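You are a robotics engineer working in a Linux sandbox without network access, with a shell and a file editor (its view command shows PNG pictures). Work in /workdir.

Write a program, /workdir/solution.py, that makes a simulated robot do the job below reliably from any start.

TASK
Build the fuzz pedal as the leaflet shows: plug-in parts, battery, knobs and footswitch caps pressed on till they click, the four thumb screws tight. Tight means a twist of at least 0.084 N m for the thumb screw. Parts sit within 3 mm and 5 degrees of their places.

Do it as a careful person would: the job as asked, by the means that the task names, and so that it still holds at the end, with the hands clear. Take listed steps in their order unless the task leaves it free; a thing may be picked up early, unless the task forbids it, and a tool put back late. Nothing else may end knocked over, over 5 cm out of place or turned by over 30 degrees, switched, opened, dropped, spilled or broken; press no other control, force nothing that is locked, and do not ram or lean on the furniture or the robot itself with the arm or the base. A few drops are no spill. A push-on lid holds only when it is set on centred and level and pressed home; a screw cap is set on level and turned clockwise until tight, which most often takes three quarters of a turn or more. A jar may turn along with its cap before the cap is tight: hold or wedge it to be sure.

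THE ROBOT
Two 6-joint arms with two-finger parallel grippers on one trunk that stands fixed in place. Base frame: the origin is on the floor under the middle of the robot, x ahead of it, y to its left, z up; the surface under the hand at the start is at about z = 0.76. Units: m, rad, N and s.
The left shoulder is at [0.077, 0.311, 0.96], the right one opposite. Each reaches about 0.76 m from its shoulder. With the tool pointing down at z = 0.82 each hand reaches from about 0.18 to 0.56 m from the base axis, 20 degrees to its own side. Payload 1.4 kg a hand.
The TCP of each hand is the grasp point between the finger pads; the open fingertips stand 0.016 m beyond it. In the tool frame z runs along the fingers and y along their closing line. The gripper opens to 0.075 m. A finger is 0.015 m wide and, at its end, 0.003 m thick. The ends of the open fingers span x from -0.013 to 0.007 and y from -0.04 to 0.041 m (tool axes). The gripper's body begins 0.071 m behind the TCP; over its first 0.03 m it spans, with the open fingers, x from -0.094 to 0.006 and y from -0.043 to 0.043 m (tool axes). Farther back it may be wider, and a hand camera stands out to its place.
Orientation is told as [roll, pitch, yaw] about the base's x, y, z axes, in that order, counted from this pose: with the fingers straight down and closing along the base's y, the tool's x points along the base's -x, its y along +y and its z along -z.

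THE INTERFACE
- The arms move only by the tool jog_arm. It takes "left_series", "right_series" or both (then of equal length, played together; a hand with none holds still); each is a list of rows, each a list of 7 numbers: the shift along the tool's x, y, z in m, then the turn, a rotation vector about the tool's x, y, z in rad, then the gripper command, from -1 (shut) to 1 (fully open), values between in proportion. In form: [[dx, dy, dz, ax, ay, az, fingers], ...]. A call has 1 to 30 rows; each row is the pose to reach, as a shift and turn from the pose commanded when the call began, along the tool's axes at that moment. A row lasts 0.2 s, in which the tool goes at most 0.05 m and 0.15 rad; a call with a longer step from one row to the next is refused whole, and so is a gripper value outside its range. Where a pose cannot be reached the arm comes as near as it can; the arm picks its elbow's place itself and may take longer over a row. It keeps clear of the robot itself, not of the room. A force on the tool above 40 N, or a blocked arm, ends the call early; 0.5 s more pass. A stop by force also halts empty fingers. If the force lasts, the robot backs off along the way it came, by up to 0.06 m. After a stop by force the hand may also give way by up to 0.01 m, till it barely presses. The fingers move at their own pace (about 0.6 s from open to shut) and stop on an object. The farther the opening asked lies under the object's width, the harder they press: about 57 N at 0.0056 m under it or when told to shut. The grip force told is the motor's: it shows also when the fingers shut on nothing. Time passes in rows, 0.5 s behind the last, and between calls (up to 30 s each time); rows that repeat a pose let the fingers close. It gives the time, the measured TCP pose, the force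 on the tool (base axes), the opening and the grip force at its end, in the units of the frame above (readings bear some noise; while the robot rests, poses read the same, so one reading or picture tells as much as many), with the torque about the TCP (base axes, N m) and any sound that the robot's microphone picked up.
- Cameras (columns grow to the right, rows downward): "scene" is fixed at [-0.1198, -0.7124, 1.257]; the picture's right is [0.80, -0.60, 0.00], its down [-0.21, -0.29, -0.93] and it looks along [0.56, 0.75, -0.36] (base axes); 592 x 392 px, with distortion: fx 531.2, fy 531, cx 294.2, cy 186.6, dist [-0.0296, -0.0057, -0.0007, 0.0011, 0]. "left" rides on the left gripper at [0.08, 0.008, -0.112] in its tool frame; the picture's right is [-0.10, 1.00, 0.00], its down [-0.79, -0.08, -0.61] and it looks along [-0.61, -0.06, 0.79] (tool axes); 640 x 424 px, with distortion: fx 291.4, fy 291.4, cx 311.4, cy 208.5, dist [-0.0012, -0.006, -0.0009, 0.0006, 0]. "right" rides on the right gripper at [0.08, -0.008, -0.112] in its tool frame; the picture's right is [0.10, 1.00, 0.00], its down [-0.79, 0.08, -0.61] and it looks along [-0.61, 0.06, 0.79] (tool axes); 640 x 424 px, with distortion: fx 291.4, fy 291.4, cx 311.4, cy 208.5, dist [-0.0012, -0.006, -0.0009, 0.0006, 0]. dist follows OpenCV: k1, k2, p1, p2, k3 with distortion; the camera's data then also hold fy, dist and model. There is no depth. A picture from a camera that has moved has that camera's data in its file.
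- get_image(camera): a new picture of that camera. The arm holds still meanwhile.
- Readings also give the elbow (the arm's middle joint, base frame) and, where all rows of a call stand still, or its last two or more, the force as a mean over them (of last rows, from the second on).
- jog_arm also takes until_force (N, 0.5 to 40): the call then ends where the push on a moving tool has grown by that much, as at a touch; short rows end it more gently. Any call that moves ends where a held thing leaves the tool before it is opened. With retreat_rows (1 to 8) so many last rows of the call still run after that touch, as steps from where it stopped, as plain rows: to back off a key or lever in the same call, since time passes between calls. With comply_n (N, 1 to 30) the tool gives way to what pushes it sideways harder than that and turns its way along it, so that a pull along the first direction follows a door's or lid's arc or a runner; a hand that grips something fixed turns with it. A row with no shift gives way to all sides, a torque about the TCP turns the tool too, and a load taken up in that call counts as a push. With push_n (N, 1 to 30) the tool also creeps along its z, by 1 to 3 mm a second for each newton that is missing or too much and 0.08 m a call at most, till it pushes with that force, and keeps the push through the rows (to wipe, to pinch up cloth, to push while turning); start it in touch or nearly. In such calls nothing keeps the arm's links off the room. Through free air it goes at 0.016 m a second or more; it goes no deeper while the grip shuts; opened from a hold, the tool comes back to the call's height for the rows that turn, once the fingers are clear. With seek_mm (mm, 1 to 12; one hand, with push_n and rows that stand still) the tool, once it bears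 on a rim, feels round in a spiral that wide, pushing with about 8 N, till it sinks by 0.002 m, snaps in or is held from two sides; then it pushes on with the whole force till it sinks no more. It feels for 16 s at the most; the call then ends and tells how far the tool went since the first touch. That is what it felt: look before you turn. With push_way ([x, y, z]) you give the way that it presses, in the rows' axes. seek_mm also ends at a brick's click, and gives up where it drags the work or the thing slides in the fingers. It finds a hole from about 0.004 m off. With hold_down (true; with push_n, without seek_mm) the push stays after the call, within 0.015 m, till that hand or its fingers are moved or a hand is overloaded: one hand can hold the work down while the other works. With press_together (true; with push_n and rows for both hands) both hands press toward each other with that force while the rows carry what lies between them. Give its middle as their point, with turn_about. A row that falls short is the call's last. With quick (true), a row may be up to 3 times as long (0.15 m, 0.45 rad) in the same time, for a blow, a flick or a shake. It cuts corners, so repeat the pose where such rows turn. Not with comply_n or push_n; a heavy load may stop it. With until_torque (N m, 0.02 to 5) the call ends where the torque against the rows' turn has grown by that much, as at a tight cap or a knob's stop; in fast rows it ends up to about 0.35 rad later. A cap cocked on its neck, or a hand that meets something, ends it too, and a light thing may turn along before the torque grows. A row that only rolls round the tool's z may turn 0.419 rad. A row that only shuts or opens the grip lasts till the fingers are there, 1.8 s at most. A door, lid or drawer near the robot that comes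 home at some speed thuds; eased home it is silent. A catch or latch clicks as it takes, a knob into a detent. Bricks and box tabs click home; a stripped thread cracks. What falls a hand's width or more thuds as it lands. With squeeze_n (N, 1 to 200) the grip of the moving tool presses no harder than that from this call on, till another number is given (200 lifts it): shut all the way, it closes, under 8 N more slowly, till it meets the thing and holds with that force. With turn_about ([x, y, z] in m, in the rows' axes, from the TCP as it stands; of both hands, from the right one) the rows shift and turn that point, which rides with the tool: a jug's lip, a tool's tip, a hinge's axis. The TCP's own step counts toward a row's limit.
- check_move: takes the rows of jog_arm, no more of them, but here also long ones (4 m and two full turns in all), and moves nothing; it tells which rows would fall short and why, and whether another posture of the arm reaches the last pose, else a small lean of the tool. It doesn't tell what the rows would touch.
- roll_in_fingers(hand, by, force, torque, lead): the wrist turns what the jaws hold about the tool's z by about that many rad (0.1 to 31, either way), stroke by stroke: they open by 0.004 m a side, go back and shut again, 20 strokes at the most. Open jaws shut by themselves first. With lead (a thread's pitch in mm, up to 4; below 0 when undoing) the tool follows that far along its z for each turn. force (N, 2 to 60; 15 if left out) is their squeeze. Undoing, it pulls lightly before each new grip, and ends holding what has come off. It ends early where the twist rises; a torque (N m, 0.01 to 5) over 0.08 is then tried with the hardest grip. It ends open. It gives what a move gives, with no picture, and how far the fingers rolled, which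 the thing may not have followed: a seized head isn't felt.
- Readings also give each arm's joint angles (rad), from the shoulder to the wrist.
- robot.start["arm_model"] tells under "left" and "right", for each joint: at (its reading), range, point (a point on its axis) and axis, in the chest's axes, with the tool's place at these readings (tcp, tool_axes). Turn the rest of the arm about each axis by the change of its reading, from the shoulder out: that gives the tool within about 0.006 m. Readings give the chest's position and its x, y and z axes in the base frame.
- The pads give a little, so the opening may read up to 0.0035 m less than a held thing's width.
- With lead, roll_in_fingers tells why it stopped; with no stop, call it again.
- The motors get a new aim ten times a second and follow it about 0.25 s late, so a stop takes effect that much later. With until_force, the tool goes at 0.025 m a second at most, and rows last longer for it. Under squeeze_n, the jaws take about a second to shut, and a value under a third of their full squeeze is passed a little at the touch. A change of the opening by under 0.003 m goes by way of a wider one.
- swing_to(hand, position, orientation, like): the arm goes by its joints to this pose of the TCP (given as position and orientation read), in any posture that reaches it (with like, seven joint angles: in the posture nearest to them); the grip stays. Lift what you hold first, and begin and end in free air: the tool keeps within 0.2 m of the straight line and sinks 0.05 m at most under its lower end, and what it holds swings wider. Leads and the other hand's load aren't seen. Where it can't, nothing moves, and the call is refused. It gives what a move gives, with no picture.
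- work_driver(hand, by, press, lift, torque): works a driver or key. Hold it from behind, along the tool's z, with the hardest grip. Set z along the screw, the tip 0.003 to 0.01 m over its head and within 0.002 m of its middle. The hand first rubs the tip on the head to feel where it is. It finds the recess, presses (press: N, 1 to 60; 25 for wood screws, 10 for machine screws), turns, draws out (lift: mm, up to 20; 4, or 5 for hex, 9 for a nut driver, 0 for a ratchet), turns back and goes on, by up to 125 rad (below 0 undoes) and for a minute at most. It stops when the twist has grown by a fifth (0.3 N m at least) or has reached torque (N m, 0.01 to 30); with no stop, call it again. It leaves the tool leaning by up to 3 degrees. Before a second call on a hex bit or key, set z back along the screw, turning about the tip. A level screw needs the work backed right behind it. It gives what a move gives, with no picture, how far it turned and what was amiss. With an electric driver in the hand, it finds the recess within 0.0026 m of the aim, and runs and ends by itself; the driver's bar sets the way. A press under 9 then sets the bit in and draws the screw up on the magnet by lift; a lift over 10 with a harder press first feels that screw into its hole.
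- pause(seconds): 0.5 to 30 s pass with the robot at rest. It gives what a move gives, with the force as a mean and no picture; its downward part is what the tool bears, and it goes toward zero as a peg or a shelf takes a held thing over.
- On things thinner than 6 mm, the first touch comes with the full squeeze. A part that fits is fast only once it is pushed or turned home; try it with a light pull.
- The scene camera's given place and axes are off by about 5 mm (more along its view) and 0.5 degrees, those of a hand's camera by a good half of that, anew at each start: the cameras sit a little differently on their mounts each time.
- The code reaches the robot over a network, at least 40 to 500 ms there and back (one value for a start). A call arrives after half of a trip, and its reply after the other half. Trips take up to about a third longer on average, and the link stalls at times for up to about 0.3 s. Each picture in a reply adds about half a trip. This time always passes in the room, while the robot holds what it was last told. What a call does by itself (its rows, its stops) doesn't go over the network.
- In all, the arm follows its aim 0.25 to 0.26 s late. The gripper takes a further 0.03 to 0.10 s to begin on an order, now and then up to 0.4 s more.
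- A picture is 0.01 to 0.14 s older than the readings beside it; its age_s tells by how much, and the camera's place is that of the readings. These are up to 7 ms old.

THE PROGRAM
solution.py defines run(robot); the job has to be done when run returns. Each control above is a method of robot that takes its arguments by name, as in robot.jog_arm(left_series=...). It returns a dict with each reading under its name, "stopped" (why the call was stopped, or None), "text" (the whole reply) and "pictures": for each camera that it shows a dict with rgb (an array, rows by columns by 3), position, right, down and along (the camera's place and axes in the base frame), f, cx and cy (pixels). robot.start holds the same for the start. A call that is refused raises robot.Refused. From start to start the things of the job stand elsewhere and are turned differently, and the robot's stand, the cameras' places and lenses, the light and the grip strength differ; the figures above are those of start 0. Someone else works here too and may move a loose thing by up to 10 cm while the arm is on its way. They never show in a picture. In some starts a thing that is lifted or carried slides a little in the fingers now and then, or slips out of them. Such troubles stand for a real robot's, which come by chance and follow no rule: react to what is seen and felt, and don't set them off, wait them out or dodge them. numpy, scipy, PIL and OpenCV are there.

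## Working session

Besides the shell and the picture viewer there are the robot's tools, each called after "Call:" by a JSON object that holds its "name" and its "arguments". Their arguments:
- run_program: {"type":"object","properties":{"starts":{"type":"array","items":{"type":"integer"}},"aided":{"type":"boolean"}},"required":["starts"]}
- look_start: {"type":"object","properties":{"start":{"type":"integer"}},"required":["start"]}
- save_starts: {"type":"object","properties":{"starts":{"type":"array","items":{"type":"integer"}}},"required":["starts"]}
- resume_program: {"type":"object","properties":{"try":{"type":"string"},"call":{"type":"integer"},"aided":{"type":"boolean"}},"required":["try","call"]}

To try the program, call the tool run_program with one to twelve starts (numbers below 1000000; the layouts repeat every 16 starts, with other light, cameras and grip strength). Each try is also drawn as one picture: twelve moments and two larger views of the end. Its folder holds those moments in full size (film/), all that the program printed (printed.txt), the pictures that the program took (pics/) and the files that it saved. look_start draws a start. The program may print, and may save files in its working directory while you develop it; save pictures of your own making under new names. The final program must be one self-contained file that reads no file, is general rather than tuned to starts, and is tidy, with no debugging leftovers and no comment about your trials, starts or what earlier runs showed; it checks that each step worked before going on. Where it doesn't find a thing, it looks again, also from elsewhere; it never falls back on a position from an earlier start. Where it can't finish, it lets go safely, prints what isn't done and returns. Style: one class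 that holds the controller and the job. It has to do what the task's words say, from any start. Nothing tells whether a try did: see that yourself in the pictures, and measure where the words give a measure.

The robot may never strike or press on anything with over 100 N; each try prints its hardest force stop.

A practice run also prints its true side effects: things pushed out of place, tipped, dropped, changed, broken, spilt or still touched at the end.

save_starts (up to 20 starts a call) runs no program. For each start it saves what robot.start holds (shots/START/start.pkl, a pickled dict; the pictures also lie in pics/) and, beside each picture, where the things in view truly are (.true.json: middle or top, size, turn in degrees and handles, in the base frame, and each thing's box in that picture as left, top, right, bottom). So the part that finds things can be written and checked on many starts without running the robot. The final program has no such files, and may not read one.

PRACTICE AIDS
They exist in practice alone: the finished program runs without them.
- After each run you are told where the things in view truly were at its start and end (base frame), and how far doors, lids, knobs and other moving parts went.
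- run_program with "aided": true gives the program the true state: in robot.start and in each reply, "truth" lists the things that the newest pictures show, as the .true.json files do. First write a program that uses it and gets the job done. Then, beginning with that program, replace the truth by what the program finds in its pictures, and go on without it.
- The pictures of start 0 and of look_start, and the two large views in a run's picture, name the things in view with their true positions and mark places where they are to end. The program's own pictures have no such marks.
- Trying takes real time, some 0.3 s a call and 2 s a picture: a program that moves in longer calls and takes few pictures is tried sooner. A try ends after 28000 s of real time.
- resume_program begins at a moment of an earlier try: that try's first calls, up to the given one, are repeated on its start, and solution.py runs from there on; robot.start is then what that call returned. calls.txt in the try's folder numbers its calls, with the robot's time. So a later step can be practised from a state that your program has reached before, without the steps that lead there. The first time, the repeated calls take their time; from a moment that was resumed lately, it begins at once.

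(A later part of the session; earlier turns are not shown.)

```bash
cd /workdir; cat src/h_job.py; cat dev/tr.py dev/x6.py dev/runner.py dev/vis.py dev/zoom.py dev/ed.py dev/last.py
```

```text
    # ------------------------------------------------------------ searching

    def find_plate(self, hand):
        """Finds the board or the panel: as it is laid out, or else lying on the tray or the table."""
        plate, side = hand.plate, np.sign(hand.arm.base[1])
        spots = [(0.58, 0.2 * side), (0.56, 0.12 * side), (0.56, 0.28 * side), (0.4, 0.2 * side), (0.4, 0.04 * side)]
        if plate.pose is not None:
            spots.insert(0, plate.pose[:2, 3])
        for x, y in spots:
            view, = self.tour(hand, [self.raised(hand, frame((x - 0.13, y, 0.955), TOOL_DOWN))])
            for height in (DECKS[plate.name], DECKS[hand.tray.name] - plate.shape.low[2], -plate.shape.low[2], 0.014):
                if self.find_outline(plate, view, (x, y), (0.1, 0.1), np.arange(0, 360, 7.5) * DEG, height):
                    return
        raise Setback(f"the {plate.name} is not to be seen")

    def find_enclosure(self, hand, near):
        """Finds the enclosure anew, somewhere about this point of the table."""
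        box = self.enclosure
        for bearing in (0, 30, -30):
            view, = self.tour(hand, [self.viewpoint(hand, np.array([*near, TABLE_HEIGHT + 0.01]), bearing * DEG, 0.22)])
            if self.find_outline(box, view, near, (0.1, 0.08), np.arange(-24, 25, 4) * DEG):
                self.tour(hand, self.viewpoints(hand, box, 2), box)
                return
        raise Setback("the enclosure is not to be seen")

    def survey(self, hand):
        """Finds the hand's tray and the parts that are still on it."""
        tray = hand.tray
        middle = hand.plate.pose[:3, 3] - (0.05, 0, 0.013) if tray.pose is None else tray.pose[:3, 3].copy()
        self.tour(hand, [self.viewpoint(hand, middle + (x, y, 0), bearing * DEG, distance) for x, y, bearing, distance in TRAY_VIEWS])
        if not any(self.find_outline(tray, view, middle[:2], (0.06, 0.06), np.arange(-15, 16, 3) * DEG) for view in self.views[-len(TRAY_VIEWS):]):
            raise Setback(f"the {tray.name} is not to be seen")
        loose = [thing for thing in hand.parts if thing.pose is None or thing.pose[0, 3] > tray.pose[0, 3] - 0.11]
        for thing in loose:
            thing.pose = None
        for thing in loose:
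            for fit in self.candidates(thing, self.views[-len(TRAY_VIEWS):], tray.pose[:2, 3], (0.115, 0.105))[:1]:
                self.put(thing, self.table, fit.pose, fit.doubt + doubt(1, 1, 0, 0))

    def search(self, hand, thing, middle):
        """Looks for a small part about this point; the likeliest finds get a close look."""
        point = np.r_[middle, self.ground(np.array([middle]))[0] + 8 * MM]
        views = self.tour(hand, [self.viewpoint(hand, point, bearing * DEG, 0.19) for bearing in (-40, 0, 40)])
        fits = self.candidates(thing, views, middle, (0.075, 0.075))
        for attempt in range(2):
            if fits and fits[0].merit > LEAST_MERIT / 2:
                self.put(thing, self.table, fits[0].pose, fits[0].doubt + doubt(1, 1, 0, 0))
                if self.inspect(hand, thing):
                    return True
                fits = [fit for fit in fits if np.linalg.norm(fit.pose[:3, 3] - fits[0].pose[:3, 3]) > 0.015]
        thing.pose = None
        return False

    def locate(self, hand, thing):
        """Makes sure where a loose thing is, searching for it ever further afield if it is not where it was."""
        if thing is hand.plate:
            if not self.measure(self.tour(hand, self.viewpoints(hand, thing, 1))[0], thing):
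                self.find_plate(hand)
                self.tour(hand, self.viewpoints(hand, thing, 2), thing)
            return
        if thing.pose is not None and self.inspect(hand, thing):
            return
        side, tray = np.sign(hand.arm.base[1]), hand.tray.pose[:2, 3]
        last = tray if thing.pose is None else thing.pose[:2, 3].copy()
        areas = [tray + (x, y) for x in (-0.05, 0.05) for y in (-0.05, 0.05)]
        areas += [np.array((x, y * side)) for x in (0.3, 0.42) for y in (-0.1, 0.02, 0.14, 0.26, 0.38)]
        areas += [np.array((x, y * side)) for x in (0.52, 0.6) for y in (0.0, 0.36)]
        for middle in [last] + sorted(areas, key=lambda area: np.linalg.norm(area - last)):
            if self.search(hand, thing, middle):
                return
        raise Setback(f"a {thing.name} is not to be found")

    # ------------------------------------------------------------ the job

    def fetch_enclosure(self, hand):
        """Slides the enclosure to where the hand can work in it from straight above."""
        box = self.enclosure
        goal = frame((*BENCHES[hand.side], self.table.pose[2, 3] + DECKS["enclosure"]))
        for attempt in range(4):
            self.find_enclosure(hand, (0.56, -0.02) if box.pose is None else box.pose[:2, 3].copy())
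            if np.linalg.norm(box.pose[:2, 3] - goal[:2, 3]) < 0.02 and abs(yaw_of(box.pose)) < 12 * DEG:
                return
            goal[2, 3] = box.pose[2, 3]
            self.grip(hand, box, self.plan(hand, box, [goal]))
            for place in [frame((0.385, *box.pose[1:3, 3]))] * int(box.pose[0, 3] > 0.42) + [goal]:
                self.glide(hand, place @ inverse(box.local), pace=0.008, learning=0)
            self.glide(hand, shifted(goal, (goal - box.pose)[:3, 3] * (0.8, 0.8, 0)) @ inverse(box.local), pace=0.005, learning=0)
            self.let_go(hand, self.table)
        raise Setback("the enclosure does not slide into reach")

    def take(self, hand, seat):
        """Picks the part up so that it can go into the seat; it is set down and gripped anew where one grip will not do."""
        thing = seat.thing
        for attempt in range(4):
            grip = self.plan(hand, thing, [seat.base.pose @ place for place in seat.places])
            self.grip(hand, thing, grip)
            self.lift(hand)
            if grip.direct:
                seat.place = seat.places[grip.choice]
                return
            self.set_down(hand, grip.place)
            self.locate(hand, thing)
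        raise Setback(f"the {thing.name} does not come to lie well")

    def sits(self, seat, height):
        """Whether the part is in its seat, at most that high over it."""
        misses = [step_between(seat.base.pose @ place, seat.thing.pose) for place in seat.places]
        miss = min(misses, key=lambda each: abs(each[5]))
        return np.linalg.norm(miss[:2]) < 2.2 * MM and miss[2] < height and np.linalg.norm(miss[3:5]) < 9 * DEG

    def fit_part(self, hand, seat):
        """One go at getting the part into its seat and making it fast."""
        thing = seat.thing
        self.locate(hand, thing)
        if not self.sits(seat, seat.depth - 1.5 * MM):
            self.take(hand, seat)
            snaps = self.snaps
            self.enter(hand, seat)
            self.glide(hand, self.hold_over(hand, seat, -2 * MM), pace=0.002, learning=0)
            seat.clicked = not seat.force or self.press(hand, thing.pose[:3, 3], seat.force, snaps)
            self.let_go(hand, seat.base)
            self.locate(hand, thing)
            if not self.sits(seat, seat.depth - 1.5 * MM):
                raise Setback(f"the {thing.name} is not in its seat")
        if seat.force and not (seat.clicked or self.press_home(hand, seat)):
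            raise Setback(f"the {thing.name} does not click")
        self.attach(thing, seat.base)
        thing.fitted = True

    def recover(self, hand):
        """Frees the hand after a setback: what it still holds is set down on the table."""
        thing = hand.held
        if thing is None or hand.width < hand.held_width - 2.5 * MM or thing is self.enclosure:
            if thing is not None:
                self.attach(thing, self.table)
                self.put(thing, self.table, shifted(thing.pose, UP * (self.ground(thing.pose[None, :3, 3], thing)[0] - thing.pose[2, 3])), doubt(5, 2, 5, 10))
            hand.held = None
            self.relax(hand, min(hand.width + 7 * MM, WIDEST))
            self.glide(hand, shifted(hand.pose, UP * 0.02), pace=0.005)
            return
        self.glide(hand, shifted(hand.pose, UP * 0.02), pace=0.005, learning=0)
        spot = self.free_spot(hand, self.height_maps(), thing.shape.reach)
        turned = np.arctan2(*(spot - hand.arm.base[:2])[::-1]) - np.arctan2(*(thing.pose[:3, 3] - hand.arm.base)[1::-1])
        rotation = about_z(turned) @ thing.pose[:3, :3]
        self.set_down(hand, frame((*spot, self.table.pose[2, 3] - (thing.shape.skin @ rotation[2]).min()), rotation))

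    def install(self, hand, seat):
        """Fits one part, starting over after each setback."""
        spare = [thing for thing in [hand.plate, *hand.parts] if thing.name == seat.name and not thing.fitted]
        seat.thing = min(spare, key=lambda thing: np.inf if thing.pose is None else thing.pose[0, 3])
        for attempt in range(5):
            try:
                if attempt:
                    self.recover(hand)
                    if not all(self.measure(view, seat.base) for view in self.tour(hand, self.viewpoints(hand, seat.base, 1))):
                        self.find_enclosure(hand, self.enclosure.pose[:2, 3].copy())
                return self.fit_part(hand, seat)
            except Setback as setback:
                print(f"Setback: {setback}.")
                reason = setback
        raise reason

    @staticmethod
    def seats(name, base, spots, yaws, depth, nudges, force, play):
        return [Record(name=name, base=base, depth=depth * MM, nudges=nudges, force=force, play=play, thing=None, clicked=False,
                       places=[frame(np.array(spot) * MM, about_z(yaw * DEG)) for yaw in yaws]) for spot in spots]

    def prepare(self):
        box, board, around = self.enclosure, self.left.plate, range(0, 360, 15)
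        self.inner = (self.seats("board", box, [(19, 0, 12.2)], [0], 7.8, (3,), 0, 0.4)
                      + self.seats("capacitor", board, [(0.7, -31, 0), (0.7, 31, 0)], around, 5.4, (5, 9), 22, 6)
                      + self.seats("chip", board, [(-22.3, 0, 0)], [0, 180], 5.4, (5, 9), 22, 1.2)
                      + self.seats("relay", board, [(0.7, 0, 0)], [0, 180], 5.4, (5, 9), 22, 1.2)
                      + self.seats("transistor", board, [(-22.3, -31, 0), (-22.3, 31, 0)], around, 5.4, (5, 9), 22, 6)
                      + self.seats("battery", box, [(-36.5, 0, 5)], [0], 5, (5, 9), 25, 0.8))
        self.find_plate(self.left)
        self.survey(self.left)
        self.fetch_enclosure(self.left)
"""tracing wrappers (dev only)"""
from runner import *
import re
P=PedalBuilder
def N(b): return getattr(b.robot,'n',0)
LOG=[None]
def say(b,*a):
    if LOG[0] is None: LOG[0]=open('log.txt','w') if isinstance(b.robot,Logged) else sys.stdout
    print(f'{N(b):4d}',*a,file=LOG[0],flush=True)
def checkpoint(b,label=''):
    if isinstance(b.robot,Logged): freeze(b,f'ck{b.robot.n}.pkl'); say(b,'CK',label)
prog.print=lambda *a: (print(*a,file=LOG[0] or sys.stdout,flush=True))
def v3(x): return '['+' '.join(f'{c:.1f}' for c in x)+']'
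def mi(b,seat,t):
    if getattr(seat,'place',None) is None or t is None or t.pose is None: return ''
    e=b.miss(seat,t); return v3(e[:3]*1000)+v3(e[3:]/DEG)
def fs(v,t):
    f=v.fits.get(id(t)); return f'{t.name} s{f.support:.2f} n{f.count} u{getattr(f,"surprise",0):.1f}' if f else t.name+' unseen'
def snap(b,tag,things,scale=2.5,pad=40):
    if isinstance(b.robot,Logged):
        try: cv2.imwrite(f'p{N(b):04d}{tag}.jpg',overlay(b,b.views[-1],things,scale=scale,box='auto',pad=pad))
        except Exception as e: print('snap',e)
def wrapm(name,after=None,before=None):
    f=getattr(P,name,None)
    if f is None: return
    def g(b,*a,**k):
        n=N(b)
        if before: before(b,*a,**k)
        r=f(b,*a,**k)
        if after: after(b,r,n,*a,**k)
        return r
    setattr(P,name,g)
S=Record(seat=None,detail=False,fits=None)
def a_cand(b,r,n,t,views,*a): S.fits=r; say(b,'cand',t.name,' | '.join(f'{f.merit:.0f} s{f.support:.2f} c{f.tinted:.2f} {v3(f.pose[:3,3]*1000)} t{tilt_of(f.pose)/DEG:.0f}' for f in r[:1]),[round(f.merit) for f in r[1:4]])
wrapm('candidates',a_cand)
def a_plan(b,g,n,h,t,*a,**k):
    T=t.pose@g.tool; P2=g.place@g.tool; say(b,'plan',t.name,'direct' if g.direct else 'REST '+ps(g.place),'contact',v3(g.contact*1000),'w',round(g.width*1000,1),'lean',round(np.arccos(-T[2,2])/DEG),round(np.arccos(-P2[2,2])/DEG))
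wrapm('plan',a_plan)
def a_grip(b,r,n,h,t,g): say(b,'gripped',round(h.width*1000,1),'pre:',fs(b.views[-1],t),'calls',N(b)-n)
wrapm('grip',a_grip)
def a_lift(b,r,n,h,*a): say(b,'lifted',round(h.width*1000,1),fs(b.views[-1],h.held),v3(h.held.local[:3,3]*1000)); snap(b,'lift',[h.held],3)
wrapm('lift',a_lift)
def a_aim(b,r,n,h,seat): v=b.views[-1]; say(b,' aim',fs(v,seat.base),fs(v,h.held),mi(b,seat,h.held)); snap(b,'aim',[h.held,seat.base],2)
wrapm('aim',a_aim)
wrapm('line_up',lambda b,r,n,h,seat,rise,*a:say(b,' lined',N(b)-n,mi(b,seat,h.held)))
def b_enter(b,h,seat): S.seat=seat; S.detail=True
wrapm('enter',lambda b,r,n,h,seat:say(b,'ENTERED',seat.name),b_enter)
def sound(r): return ' '.join(l for l in r['text'].split('\n') if not re.match(r'(clock|(left|right)(_| joints)|chest|truth)',l))[:200]
def a_glide(b,r,n,h,*a,**k):
    if S.detail and h.held is not None and k.get('learning')==0 and a[0][2,3]<h.pose[2,3]+0.002: say(b,'  down',mi(b,S.seat,h.held),v3(h.force))
wrapm('glide',a_glide)
wrapm('push',lambda b,r,n,h,p,f:say(b,'  push',round(np.linalg.norm(f[-1])),mi(b,S.seat,h.held) if h.held else v3(h.pose[:3,3]*1000),v3(h.force)))
def a_jog(b,r,n,h,*a,**k):
    if sound(r) or r['stopped']: say(b,'  !!',r['stopped'],sound(r))
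wrapm('jog',a_jog)
def b_let(b,*a): S.detail=False
wrapm('let_go',None,b_let)
def a_tour(b,r,n,h,tools,*ts):
    for t in ts:
        if r: say(b,'tour',' ; '.join(fs(v,t) for v in r),mi(b,S.seat,t) if S.seat is not None and S.seat.thing is t else ps(t.pose)); snap(b,'tour',[t],3)
wrapm('tour',a_tour)
wrapm('sits',lambda b,r,n,seat,h:say(b,'sits',r,mi(b,seat,seat.thing)) if getattr(seat,'place',None) is not None else None)
wrapm('find_outline',lambda b,r,n,t,*a:say(b,'outline',t.name,r,ps(t.pose) if r else ''))
wrapm('press_home',lambda b,r,n,*a:say(b,'PRESS_HOME',r))
wrapm('inspect',lambda b,r,n,h,t:snap(b,'insp',[t] if r else [],3) if r else say(b,'NOT THERE'))
from tr import *
def go(b,seats,h):
    out=[]
    for i,s in enumerate(seats):
        if s.thing is not None and s.thing.fitted: continue
        say(b,'=====',s.name,i,f'cpu {time.process_time():.0f}'); n=N(b)
        try: b.install(h,s); out.append(f'{s.name[:4]} {N(b)-n}')
        except Setback as e:
            say(b,'GIVE UP',e); out.append(f'{s.name} FAILED')
            if s.name in DECKS: break
            b.recover(h); s.thing.fitted=True
        checkpoint(b,s.name)
    print(*out,sep=', ')
def run(robot):
    b=PedalBuilder(Logged(robot))
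    try:
        b.prepare(); checkpoint(b,'prepared'); go(b,b.inner,b.left)
    except Setback as e: say(b,'SETBACK',e); print(e); checkpoint(b,'setback')
"""dev harness: logs every call, saves overlays, checkpoints; solution.py = few lines that call main(robot, experiment)."""
import sys,os,pickle,time,traceback,shutil
os.environ.setdefault('OMP_NUM_THREADS','1'); os.environ.setdefault('OPENBLAS_NUM_THREADS','1')
sys.path.insert(0,'/workdir/dev')
from vis import *
cv2.setNumThreads(1)
class Logged:
    def __init__(s,robot,n0=0):
        s._r=robot; s.start=robot.start; s.Refused=robot.Refused; s.n=n0; s.f=open('calls.pkl','wb'); s.last=robot.start; s.truth={}
        pickle.dump(('start',{},pack(robot.start)),s.f); s.f.flush()
    def __getattr__(s,name):
        fn=getattr(s._r,name)
        def call(**kw):
            try: r=fn(**kw)
            except s.Refused as e:
                pickle.dump((name,kw,str(e)),s.f); s.f.flush(); s.n+=1; raise
            s.n+=1; pickle.dump((name,kw,pack(r)),s.f); s.f.flush()
            if 'clock' in r: s.last=r
            return r
        return call
def pack(r):
    r=dict(r); r['pictures']={k:{**p,'rgb':cv2.imencode('.png',p['rgb'],[cv2.IMWRITE_PNG_COMPRESSION,1])[1]} for k,p in (r.get('pictures') or {}).items()}; return r
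def unpack(r):
    if isinstance(r,str): return r
    r=dict(r); r['pictures']={k:{**p,'rgb':cv2.imdecode(p['rgb'],1)} for k,p in r['pictures'].items()}; return r
def read_calls(d):
    out=[]
    with open(d+'/calls.pkl','rb') as f:
        while True:
            try: out.append(pickle.load(f))
            except (EOFError,pickle.UnpicklingError): return out
class Done(BaseException): pass
class Replay:
    class Refused(Exception): pass
    def __init__(s,d):
        s.calls=read_calls(d); s.start=unpack(s.calls[0][2]); s.n=0; s.last=s.start
    def __getattr__(s,name):
        def call(**kw):
            s.n+=1
            if s.n>=len(s.calls): raise Done('end of log')
            nm,k,r=s.calls[s.n]
            if nm!=name: raise Done(f'diverged at {s.n}: {name} instead of {nm}')
            if isinstance(r,str): raise s.Refused(r)
            r=unpack(r)
            if 'clock' in r: s.last=r
            return r
        return call
def extra_text(r):
    import re
    keep=[l for l in r['text'].split('\n') if not re.match(r'(clock|(left|right)_(position|orientation|ft_|width|gripper_f|joint|elbow)|chest|(left|right) joints allow|truth)',l)]
    return ' | '.join(keep)[:600]
def survey(b,h,hook=None):
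    if not hasattr(b,'T'): b.T={n:b.add(n) for n in DECKS}
    T=b.T; s=1 if h is b.left else -1; n,n2=('board','parts tray') if s>0 else ('panel','panel tray')
    b.travel(h,frame((0.45,0.2*s,0.955),TOOL_DOWN)); b.look(h); first=b.views[-1]
    ok=b.find_outline(T[n],first,(0.58,0.2*s),(0.1,0.1),np.arange(0,360,7.5)*DEG)
    mid=T[n].pose[:3,3]-((0.055,0,0.012) if s>0 else (0.042,0,0.015))
    for (x,y),bear,dist in (((-0.03,0),0,0.22),((-0.05,0.045),-30,0.17),((0.04,0.045),-25,0.17),((0.05,0),0,0.18),((0.04,-0.045),35,0.17),((-0.05,-0.045),40,0.17),((-0.06,0),0,0.17)):
        b.travel(h,b.viewpoint(h,mid+(x,y,0),bear*DEG,dist)); b.look(h)
    ok2=b.find_outline(T[n2],first,mid[:2],(0.05,0.05),np.arange(-12,13,3)*DEG)
    if hook: hook(b,h)
    b.travel(h,b.viewpoint(h,np.array([0.57,-0.02,0.77]),0,0.22)); b.look(h)
    if T['enclosure'].pose is None: ok3=b.find_outline(T['enclosure'],b.views[-1],(0.55,-0.02),(0.1,0.08),np.arange(-12,13,4)*DEG)
    else: ok3=b.measure(b.views[-1],T['enclosure']) or print('no lock')
    b.travel(h,b.viewpoint(h,T['enclosure'].pose[:3,3]+(0,0,0.01),40*s*DEG,0.18)); b.look(h)
    if not(ok and ok2 and ok3): print('SURVEY',h.side,ok,ok2,ok3)
def freeze(b,path):
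    r=b.robot; b.robot=None; keep={k:b.__dict__.pop(k) for k in list(b.__dict__) if callable(b.__dict__[k])}
    for v in b.views: v.fields={0:v.fields[0]}; v.tints={}
    pickle.dump(b,open(path,'wb')); b.robot=r; b.__dict__.update(keep)
def checkpoint(b,label=''):
    if isinstance(b.robot,Logged): freeze(b,f'ck{b.robot.n}.pkl'); print('CK',b.robot.n,label)
def thaw(path,robot=None):
    b=pickle.load(open(path,'rb')); b.shapes=make_shapes()
    for t in b.things: t.shape=b.shapes[t.name]
    b.robot=robot; return b
def resume(robot,run,n):
    import glob
    return thaw(glob.glob(f'/workdir/runs/{run}*/ck{n}.pkl')[0],Logged(robot,n))
def rerun(exp,run,n0,run0,spy=None):
    """replays a resumed run with the same code"""
    import glob
    r=Replay(glob.glob(f'/workdir/runs/{run}*')[0]); b=thaw(glob.glob(f'/workdir/runs/{run0}*/ck{n0}.pkl')[0],r)
    if spy: spy(b)
    try: exp(b)
    except Done as e: print(e)
    return b
import sys,pickle,time
sys.path.insert(0,'/workdir/dev')
import build
if 'prog' not in sys.modules: build.load()
from prog import *
import prog
np.set_printoptions(linewidth=200,suppress=True,precision=2)
def overlay(b,v,things=None,scale=2,box=None,gam=0.8,extra=(),pad=12):
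    things=b.others() if things is None else things
    ms=[seen_marks(v,t.shape,t.pose,b.blockers(v,t,t.pose[:3,3])) for t in things if t.pose is not None]
    ms+=[seen_marks(v,s,p,[]) for s,p in extra]
    if isinstance(box,str):
        px=np.vstack([m.pixels for m in ms]); box=np.r_[np.maximum(px.min(0)-pad,0),np.minimum(px.max(0)+pad,v.size)].astype(int) if len(px) else None
    if box is None: box=(0,0,*v.size)
    ms.append(seen_marks(v,v.gripper,v.pose@v.tool,[]))
    x0,y0,x1,y1=[int(max(0,c)) for c in box]
    im=(255*(np.clip(v.rgb[y0:y1,x0:x1,::-1],0,255)/255)**gam).astype(np.uint8); im=cv2.resize(im,None,fx=scale,fy=scale,interpolation=cv2.INTER_CUBIC)
    for m in ms:
      for p,n in zip(m.pixels,m.normals):
        c=(p-(x0,y0)+0.5)*scale-0.5; t=n[::-1]*[1,-1]*(1.5 if scale>1.5 else 0.5)
        cv2.line(im,tuple(((c-t)*16).astype(int)),tuple(((c+t)*16).astype(int)),(0,255,255),1,cv2.LINE_AA,4)
    return im[::-1,::-1].copy()
def tile(ims,cols,out='/workdir/v/a.png'):
    rows=[]
    for i in range(0,len(ims),cols):
        r=ims[i:i+cols];H=max(x.shape[0] for x in r); rows.append(np.hstack([np.pad(x,((0,H-x.shape[0]),(0,2),(0,0))) for x in r]))
    W=max(r.shape[1] for r in rows); cv2.imwrite(out,np.vstack([np.pad(r,((0,2),(0,W-r.shape[1]),(0,0))) for r in rows]))
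def ps(T): return f'{T[:3,3]*1000} yaw {yaw_of(T)/DEG:.1f} tilt {tilt_of(T)/DEG:.1f}'
def scatter(x,y,c=None,title='',size=(380,300)):
    im=np.full((size[1],size[0],3),255,np.uint8); x=np.array(x,float);y=np.array(y,float); c=np.zeros(len(x)) if c is None else np.array(c,float)
    X=(x-x.min())/(np.ptp(x)+1e-9)*(size[0]-20)+10; Y=size[1]-12-(y-y.min())/(np.ptp(y)+1e-9)*(size[1]-36); cc=(c-c.min())/(np.ptp(c)+1e-9)
    if y.min()<0<y.max(): y0=int(size[1]-12+y.min()/np.ptp(y)*(size[1]-36)); cv2.line(im,(0,y0),(size[0],y0),(200,200,200))
    for a,b_,k in zip(X,Y,cc): cv2.circle(im,(int(a),int(b_)),2,(255*(1-k),0,255*k),-1)
    cv2.putText(im,f'{title} x {x.min():.3g}..{x.max():.3g} y {y.min():.3g}..{y.max():.3g}',(2,12),0,0.42,(0,0,0),1,cv2.LINE_AA); return im
# raw crops around the fingertips: zoom.py run out call call ...
from runner import *
import glob
calls=read_calls(glob.glob(f'/workdir/runs/{sys.argv[1]}*')[0]); ims=[]; n0=int(os.environ.get('N0',0)); R=int(os.environ.get('R',45))
for c in sys.argv[3:]:
    r=unpack(calls[int(c)-n0][2]); (side,p),=r['pictures'].items(); v=make_view(p)
    cx,cy=int(v.centre[0])+(-0 if side=='left' else 0),int(v.centre[1])-22
    im=(255*(np.clip(v.rgb[cy-R:cy+R,cx-R:cx+R,::-1],0,255)/255)**0.5).astype(np.uint8)
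    ims.append(cv2.resize(im,(360,360),interpolation=cv2.INTER_CUBIC)[::-1,::-1])
tile(ims,4,'/workdir/v/'+sys.argv[2]+'.png')
def sub(p,*pairs):
    p=p if '/' in p else '/workdir/src/'+p+'.py'; s=open(p).read()
    for a,b in zip(pairs[::2],pairs[1::2]):
        assert s.count(a)==1,(s.count(a),a); s=s.replace(a,b)
    open(p,'w').write(s)
def cut(p,start,end,new):
    p=p if '/' in p else '/workdir/src/'+p+'.py'; s=open(p).read()
    assert s.count(start)==1,(s.count(start),start); i=s.index(start); j=s.index(end,i+1) if end else len(s)
    open(p,'w').write(s[:i]+new+s[j:])
# crops of the views kept in a checkpoint around a point: last.py run ck name index count
from runner import *
import glob
b=thaw(glob.glob(f'/workdir/runs/{sys.argv[1]}*/ck{sys.argv[2]}.pkl')[0]); t=b.known(sys.argv[3])[int(sys.argv[4])]; ims=[]; R=float(sys.argv[6]) if len(sys.argv)>6 else 0.025
for v in b.views[-int(sys.argv[5]):]:
    c=apply(t.pose,t.shape.middle); p=project(v,c); r=R*v.focal[0]/np.linalg.norm(c-v.pose[:3,3])
    if inside(v,p): ims.append(overlay(b,v,None,scale=200/r,box=np.r_[p-r,p+r],gam=0.55))
tile(ims,4,'/workdir/v/e.png')
```

```bash
cd /workdir/runs; ls | tail -12; for s in 2 3; do echo "=== $s"; grep -n "=====\|Setback\|GIVE\|ENTERED" 018_start$s/log.txt | head -40; done
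```

```text
015_start1
015_start2
016_start1
017_start1
017_start2
017_start4
018_start0
018_start1
018_start2
018_start3
018_start4
018_start5
=== 2
17:  43 ===== board 0 cpu 53
26:  74 ENTERED board
30:  81 ===== capacitor 1 cpu 58
45: 116 ENTERED capacitor
54: 131 ===== capacitor 2 cpu 66
73:Setback: the board is not where it was.
83:Setback: the board is not where it was.
93:Setback: the board is not where it was.
103:Setback: the board is not where it was.
113:Setback: the board is not where it was.
114: 316 GIVE UP the board is not where it was
117: 323 ===== chip 3 cpu 116
122:Setback: the board is not where it was.
132:Setback: the board is not where it was.
141:Setback: the board is not where it was.
150:Setback: the board is not where it was.
159:Setback: the board is not where it was.
160: 478 GIVE UP the board is not where it was
164: 485 ===== relay 4 cpu 133
169:Setback: the board is not where it was.
180:Setback: the board is not where it was.
191:Setback: the board is not where it was.
202:Setback: the board is not where it was.
212:Setback: the board is not where it was.
213: 656 GIVE UP the board is not where it was
216: 663 ===== transistor 5 cpu 156
221:Setback: the board is not where it was.
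231:Setback: the board is not where it was.
241:Setback: the board is not where it was.
250:Setback: the board is not where it was.
260:Setback: the board is not where it was.
261: 823 GIVE UP the board is not where it was
265: 830 ===== transistor 6 cpu 233
270:Setback: the board is not where it was.
280:Setback: the board is not where it was.
290:Setback: the board is not where it was.
300:Setback: the board is not where it was.
310:Setback: the board is not where it was.
311: 995 GIVE UP the board is not where it was
315:1002 ===== battery 7 cpu 304
=== 3
17:  42 ===== board 0 cpu 53
20:Setback: the board has slipped out of the fingers.
33: 104 ENTERED board
37: 111 ===== capacitor 1 cpu 59
54:Setback: the board is not where it was.
64:Setback: the board is not where it was.
74:Setback: the board is not where it was.
84:Setback: the board is not where it was.
94:Setback: the board is not where it was.
95: 309 GIVE UP the board is not where it was
98: 316 ===== capacitor 2 cpu 117
103:Setback: the board is not where it was.
113:Setback: the board is not where it was.
123:Setback: the board is not where it was.
132:Setback: the board is not where it was.
147:Setback: the board is not where it was.
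148: 519 GIVE UP the board is not where it was
152: 526 ===== chip 3 cpu 156
157:Setback: the board is not where it was.
167:Setback: the board is not where it was.
177:Setback: the board is not where it was.
187:Setback: the board is not where it was.
197:Setback: the board is not where it was.
198: 689 GIVE UP the board is not where it was
201: 696 ===== relay 4 cpu 179
206:Setback: the board is not where it was.
216:Setback: the board is not where it was.
226:Setback: the board is not where it was.
236:Setback: the board is not where it was.
246:Setback: the board is not where it was.
247: 857 GIVE UP the board is not where it was
251: 864 ===== transistor 5 cpu 202
256:Setback: the board is not where it was.
266:Setback: the board is not where it was.
276:Setback: the board is not where it was.
286:Setback: the board is not where it was.
296:Setback: the board is not where it was.
297:1026 GIVE UP the board is not where it was
301:1033 ===== transistor 6 cpu 277
306:Setback: the board is not where it was.
```

```bash
cd /workdir/runs; sed -n 1,150p 018_start2/log.txt | cut -c1-170
```

```text
   2 outline board True [620.67 168.88 797.2 ] yaw -1.9 tilt 0.0
  16 outline parts tray True [573.87 174.92 785.6 ] yaw -0.0 tilt 0.0
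  16 cand battery 85 s0.65 c0.59 [547.3 229.0 786.0] t1 [85, 84, 81]
  16 cand relay 65 s0.78 c0.67 [549.2 126.8 787.1] t3 [65, 64, 64]
  16 cand capacitor 26 s0.50 c0.66 [565.2 87.1 786.4] t1 [26, 26, 26]
  16 cand capacitor 23 s0.44 c0.64 [619.5 103.2 785.7] t1 [23, 18, 18]
  16 cand chip 6 s0.57 c0.58 [653.2 260.7 786.8] t3 [6, 6, 6]
  16 cand transistor 26 s0.54 c0.62 [498.7 243.9 788.3] t3 [17, 16, 15]
  16 cand transistor 17 s0.57 c0.34 [499.4 141.8 787.5] t3 [16, 7, 7]
  18 outline enclosure True [575.67 -24.01 761.12] yaw 0.0 tilt 0.0
  23 tour enclosure s0.74 n344 u2.4 ; enclosure s0.67 n375 u3.4 [575.85 -24.33 759.24] yaw 0.0 tilt 0.1
  23 plan enclosure direct contact [-25.3 71.0 30.7] w 3.0 lean 22 23
  29 gripped 2.9 pre: enclosure s0.71 n415 u2.1 calls 6
  38 outline enclosure True [360.13  20.04 759.98] yaw 0.2 tilt 0.0
  43 tour enclosure s0.74 n320 u3.4 ; enclosure s0.59 n366 u3.8 [361.68  18.43 759.66] yaw 0.2 tilt 0.1
  43 CK prepared
  43 ===== board 0 cpu 53
  45 plan board direct contact [22.3 0.0 8.5] w 11.4 lean 38 37
  57 gripped 10.9 pre: board s0.60 n497 u4.1 calls 12
  59 lifted 10.9 board s0.61 n459 u1.1 [26.0 -0.0 4.2]
  61  aim enclosure s0.61 n270 u3.8 board s0.65 n459 u0.7 [-5.1 1.0 16.5][0.2 0.8 -0.4]
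  69  lined 8 [-0.2 0.4 11.5][-0.2 -0.2 0.3]
  70  aim enclosure s0.60 n258 u4.6 board s0.64 n459 u0.3 [0.1 0.9 11.7][0.2 -0.3 0.6]
  73  lined 3 [0.0 0.1 9.9][0.3 -0.1 -0.3]
  74   down [-1.6 0.5 2.3][0.1 0.2 0.2] [-0.5 -0.3 1.3]
  74 ENTERED board
  75   down [-0.9 0.1 -0.2][0.1 0.1 0.0] [-3.2 2.8 2.4]
  81 sits True [0.0 -0.1 -0.3][0.7 0.7 -0.6]
  81 CK board
  81 ===== capacitor 1 cpu 58
  88 cand capacitor 31 s0.65 c0.65 [569.2 85.7 784.0] t3 [31, 31, 26]
  88 plan capacitor direct contact [0.0 0.0 13.9] w 10.6 lean 25 22
  94 gripped 9.9 pre: capacitor s0.63 n41 u2.0 calls 6
  96 lifted 9.9 capacitor unseen [2.1 -0.0 22.8]
  98  aim board s0.67 n448 u5.2 capacitor unseen [-1.6 -1.9 15.6][0.2 0.6 -0.6]
 103  lined 5 [0.0 -0.0 9.0][-0.3 -0.3 2.4]
 104  aim board s0.67 n425 u2.0 capacitor unseen [1.2 1.0 8.8][-0.2 -0.3 2.4]
 106  lined 2 [0.1 -0.1 6.8][-0.7 0.0 3.5]
 107   down [1.1 0.0 4.8][-0.1 -0.2 0.3] [-0.4 1.7 2.1]
 108   push 1 [1.3 0.1 4.4][-0.1 -0.3 0.3] [0.2 -0.3 1.4]
 109   push 1 [1.0 0.3 3.4][-0.1 -0.2 0.3] [-0.5 1.2 -0.2]
 111  aim board s0.66 n419 u7.0 capacitor unseen [1.1 0.1 4.0][1.0 0.1 0.2]
 115  lined 4 [0.2 -0.1 7.2][0.6 -0.2 -2.3]
 116   down [0.6 0.4 2.1][0.1 -0.2 -0.3] [-1.8 1.6 2.3]
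 116 ENTERED capacitor
 117   down [0.6 0.4 1.4][0.1 -0.1 -0.1] [-0.6 0.9 4.4]
 118   push 7 [0.1 0.8 1.1][0.2 -0.0 -0.1] [1.6 -1.9 5.0]
 119   !! None heard: snap
 119   push 10 [-0.6 1.5 -1.8][0.3 0.1 -0.1] [-1.9 2.9 6.5]
 120   push 8 [-0.1 0.6 -1.7][0.1 0.0 -0.1] [-0.6 -0.2 6.4]
 131 cand capacitor 34 s0.76 c0.60 [379.3 -12.1 773.8] t3 [34, 33, 28]
 131 sits True [-1.2 -0.3 0.2][1.3 3.3 0.0]
 131 CK capacitor
 131 ===== capacitor 2 cpu 66
 137 cand capacitor 35 s0.61 c0.73 [622.0 101.5 784.6] t0 [35, 35, 34]
 137 plan capacitor direct contact [0.0 0.0 14.5] w 10.6 lean 38 37
 145 gripped 9.2 pre: capacitor s0.51 n44 u1.9 calls 8
 147 lifted 9.2 capacitor unseen [13.0 0.0 23.0]
 149  aim board s0.65 n432 u1.3 capacitor unseen [-0.4 1.6 15.7][0.2 -0.1 0.0]
 151  lined 2 [0.2 -0.0 9.6][0.4 0.5 -1.2]
 152  aim board s0.64 n429 u1.3 capacitor unseen [0.6 -0.4 9.9][0.3 0.3 -1.2]
 155  lined 3 [0.3 -0.3 7.3][-0.4 -0.3 0.5]
 156   down [0.5 -0.1 4.9][-0.0 -0.1 -0.1] [-1.5 0.8 4.3]
 157   push 1 [0.4 -0.2 4.8][-0.0 -0.0 -0.1] [0.9 -2.5 -0.6]
 158   push 1 [0.0 -0.7 3.5][-0.1 0.2 -0.4] [-0.7 0.1 0.7]
 159   down [-0.3 -0.4 7.1][0.1 0.3 -0.4] [-0.2 0.5 -2.8]
 160  aim board s0.59 n427 u26.2 capacitor unseen [1.0 1.1 3.1][-2.0 0.3 -0.1]
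 168  lined 8 [-0.6 0.7 7.2][-0.8 -0.3 2.4]
 169   down [1.4 1.8 5.0][0.7 -0.4 -0.0] [1.3 -2.5 3.4]
 170   push 1 [0.9 2.5 4.8][0.9 -0.2 -0.0] [-0.6 0.0 -0.6]
 171   push 1 [1.0 2.0 3.9][0.7 -0.3 -0.0] [1.4 -2.2 0.7]
 172   down [0.6 2.5 7.4][0.8 -0.2 -0.0] [0.3 0.7 -2.0]
Setback: the board is not where it was.
 174   down [1.8 -1.6 26.9][-0.3 -0.4 -0.0] [0.5 -0.3 -2.5]
 177   down [-8.6 151.6 -18.6][0.1 -0.5 19.9] [0.4 -0.2 2.1]
 186 outline enclosure True [361.22  18.22 761.15] yaw 0.4 tilt 0.0
 191 tour enclosure s0.78 n253 u3.3 ; enclosure s0.63 n290 u4.2 [361.34  18.14 760.99] yaw 0.4 tilt 0.1
 198 cand capacitor 37 s0.78 c0.61 [368.9 199.7 758.8] t0 [37, 37, 36]
 198 sits False [-10.0 151.3 -18.2][-1.7 1.3 -57.0]
 198 plan capacitor direct contact [0.0 0.0 14.5] w 10.6 lean 0 2
 205 gripped 9.2 pre: capacitor s0.86 n42 u0.6 calls 7
 207 lifted 9.2 capacitor unseen [6.6 0.0 25.5]
Setback: the board is not where it was.
 210   down [-1.4 0.1 37.3][0.2 0.3 0.3] [-0.6 0.5 -1.5]
 213   down [-8.4 151.9 -17.9][0.3 0.5 21.0] [1.2 -0.1 3.3]
 221 outline enclosure True [360.95  18.56 760.65] yaw 0.4 tilt 0.0
 226 tour enclosure s0.77 n258 u4.1 ; enclosure s0.63 n290 u4.4 [361.03  18.35 760.42] yaw 0.3 tilt 0.1
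 233 cand capacitor 37 s0.79 c0.61 [370.9 201.2 758.7] t3 [37, 36, 36]
 233 sits False [-8.0 152.9 -18.2][-0.3 -2.3 8.1]
 233 plan capacitor direct contact [0.0 0.0 14.5] w 10.6 lean 3 2
 239 gripped 9.1 pre: capacitor s0.93 n43 u2.3 calls 6
 241 lifted 9.1 capacitor unseen [3.4 -0.0 25.5]
Setback: the board is not where it was.
 245   down [-0.9 -0.8 36.5][-0.1 0.2 -0.0] [-0.2 -0.1 -1.3]
 248   down [-10.2 151.9 -17.5][0.1 0.3 20.4] [-0.3 -0.9 4.8]
 256 outline enclosure True [360.85  18.42 760.18] yaw 0.3 tilt 0.0
 261 tour enclosure s0.76 n259 u2.8 ; enclosure s0.64 n289 u4.1 [361.01  18.28 760.02] yaw 0.3 tilt 0.1
 268 cand capacitor 33 s0.73 c0.59 [368.3 202.0 758.4] t2 [33, 33, 33]
 268 sits False [-10.4 153.7 -18.0][-0.1 -0.7 -5.8]
 268 plan capacitor direct contact [0.0 0.0 14.5] w 10.6 lean 2 2
 276 gripped 9.6 pre: capacitor s0.77 n42 u0.9 calls 8
 278 lifted 9.6 capacitor unseen [3.5 0.0 25.8]
Setback: the board is not where it was.
 281   down [-1.6 0.8 37.2][0.2 0.4 -0.1] [0.1 0.3 -0.7]
 284   down [-8.9 151.6 -17.8][0.3 0.5 20.3] [0.1 -0.1 4.1]
 292 outline enclosure True [360.71  18.58 759.81] yaw 0.2 tilt 0.0
 297 tour enclosure s0.76 n258 u3.3 ; enclosure s0.63 n292 u3.4 [360.72  18.51 759.79] yaw 0.2 tilt 0.1
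 304 cand capacitor 39 s0.83 c0.62 [369.9 199.6 758.2] t2 [39, 38, 38]
 304 sits False [-8.7 151.2 -17.9][-0.3 -0.9 12.7]
 304 plan capacitor direct contact [0.0 0.0 14.5] w 10.6 lean 2 2
 311 gripped 9.2 pre: capacitor s0.92 n42 u1.9 calls 7
 313 lifted 9.2 capacitor unseen [4.2 -0.0 25.4]
Setback: the board is not where it was.
 316 GIVE UP the board is not where it was
 320   down [-8.5 151.2 -17.4][0.2 0.3 20.7] [0.0 -2.2 3.8]
 323 CK capacitor
 323 ===== chip 3 cpu 116
 330 cand chip 34 s0.47 c0.84 [658.6 259.0 780.9] t3 [34, 34, 34]
 330 plan chip direct contact [0.8 -0.0 10.4] w 19.7 lean 46 45
 336 gripped 18.7 pre: chip s0.68 n50 u2.0 calls 6
 338 lifted 18.7 chip unseen [11.8 0.0 21.3]
Setback: the board is not where it was.
 341   down [-1.3 0.9 34.0][0.2 0.3 -0.4] [0.0 0.2 -0.9]
 344   down [-14.1 264.7 -16.9][0.5 -0.1 39.5] [-3.2 0.0 8.4]
 353 outline enclosure True [360.37  18.3  759.49] yaw 0.1 tilt 0.0
 358 tour enclosure s0.76 n259 u4.0 ; enclosure s0.63 n290 u3.5 [360.57  18.19 759.4 ] yaw 0.2 tilt 0.1
 365 cand chip 29 s0.47 c0.63 [339.5 281.5 758.1] t1 [29, 29, 28]
 365 sits False [-16.1 264.5 -16.6][1.6 2.0 -139.7]
 365 plan chip direct contact [0.0 0.1 10.8] w 10.7 lean 2 2
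 372 gripped 9.8 pre: chip s0.57 n44 u1.8 calls 7
 374 lifted 9.8 chip unseen [-1.0 0.0 24.2]
Setback: the board is not where it was.
 380   down [-14.9 263.7 -16.6][-0.1 0.2 39.9] [0.8 1.2 3.1]
 388 outline enclosure True [360.66  18.2  759.38] yaw 0.1 tilt 0.0
 393 tour enclosure s0.77 n261 u3.7 ; enclosure s0.64 n289 u3.6 [360.79  18.   759.24] yaw 0.2 tilt 0.1
 399 cand chip 34 s0.51 c0.75 [340.6 280.7 757.9] t0 [34, 34, 34]
 399 sits False [-15.3 263.8 -16.2][-2.4 -0.4 38.9]
 399 plan chip direct contact [0.0 0.1 10.8] w 10.7 lean 1 2
 407 gripped 9.8 pre: chip s0.57 n44 u1.7 calls 8
 409 lifted 9.8 chip unseen [-0.1 0.0 25.0]
Setback: the board is not where it was.
 415   down [-15.6 264.3 -16.3][0.1 -0.0 40.2] [-1.7 0.5 4.3]
 423 outline enclosure True [360.69  18.1  758.96] yaw 0.1 tilt 0.0
 428 tour enclosure s0.77 n262 u3.5 ; enclosure s0.63 n289 u3.5 [360.89  17.94 758.85] yaw 0.1 tilt 0.1
 434 cand chip 36 s0.58 c0.72 [339.8 281.8 757.3] t1 [36, 36, 36]
 434 sits False [-16.2 264.9 -16.6][-1.4 -1.5 41.0]
 434 plan chip direct contact [0.0 0.1 10.8] w 10.7 lean 1 2
 439 gripped 9.7 pre: chip s0.56 n44 u1.6 calls 5
 441 lifted 9.7 chip unseen [-0.8 -0.0 24.7]
Setback: the board is not where it was.
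```

```bash
cd /workdir/runs; for s in 0 1 2 3 4 5; do echo "== $s"; ls -l --time-style=+%H:%M:%S 018_start$s/ck*.pkl | awk '{print $6,$7}' | sed 's/018_start.\///' | sort | tr '\n' ' '; echo; tail -2 018_start$s/calls.txt | cut -c1-150; done; du -sh /workdir/runs; df -h /workdir | tail -1
```

```text
== 0
19:05:22 ck52.pkl 19:06:47 ck116.pkl 19:08:57 ck173.pkl 19:10:44 ck229.pkl 19:14:34 ck383.pkl 19:30:26 ck932.pkl 19:35:07 ck1081.pkl 19:38:10 ck1181.pkl 19:50:18 ck1690.pkl 
1689 3715.4 s jog_arm
1690 3715.4 s get_image
== 1
19:04:53 ck43.pkl 19:06:18 ck100.pkl 19:08:08 ck152.pkl 19:10:03 ck212.pkl 19:35:19 ck879.pkl 19:37:14 ck946.pkl 19:44:36 ck1171.pkl 19:49:00 ck1306.pkl 20:11:30 ck1902.pkl 
1901 4909.8 s jog_arm
1902 4911.9 s jog_arm
== 2
19:04:49 ck43.pkl 19:05:47 ck81.pkl 19:07:20 ck131.pkl 19:13:35 ck323.pkl 19:18:08 ck485.pkl 19:23:17 ck663.pkl 19:29:30 ck830.pkl 19:35:52 ck1002.pkl 19:38:06 ck1089.pkl 
1088 2713.2 s jog_arm
1089 2713.4 s get_image
== 3
19:04:55 ck42.pkl 19:06:43 ck111.pkl 19:13:53 ck316.pkl 19:20:25 ck526.pkl 19:25:39 ck696.pkl 19:30:42 ck864.pkl 19:37:41 ck1033.pkl 19:44:20 ck1212.pkl 20:13:38 ck2081.pkl 
2080 5059.5 s jog_arm
2081 5059.9 s get_image
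== 4
19:04:54 ck51.pkl 19:05:55 ck86.pkl 19:07:24 ck134.pkl 19:09:19 ck189.pkl 19:14:50 ck375.pkl 19:20:25 ck563.pkl 19:27:50 ck737.pkl 19:34:55 ck905.pkl 19:37:06 ck982.pkl 
981 2540.7 s jog_arm
982 2541.1 s get_image
== 5
19:04:58 ck45.pkl 19:06:01 ck79.pkl 19:08:00 ck128.pkl 19:09:52 ck181.pkl 19:15:30 ck370.pkl 19:20:43 ck541.pkl 19:27:43 ck716.pkl 19:34:29 ck891.pkl 20:02:38 ck1688.pkl 
1687 4132.1 s jog_arm
1688 4132.7 s get_image
5.9G	/workdir/runs
/dev/vda        252G  8.7G   73G  11% /
```

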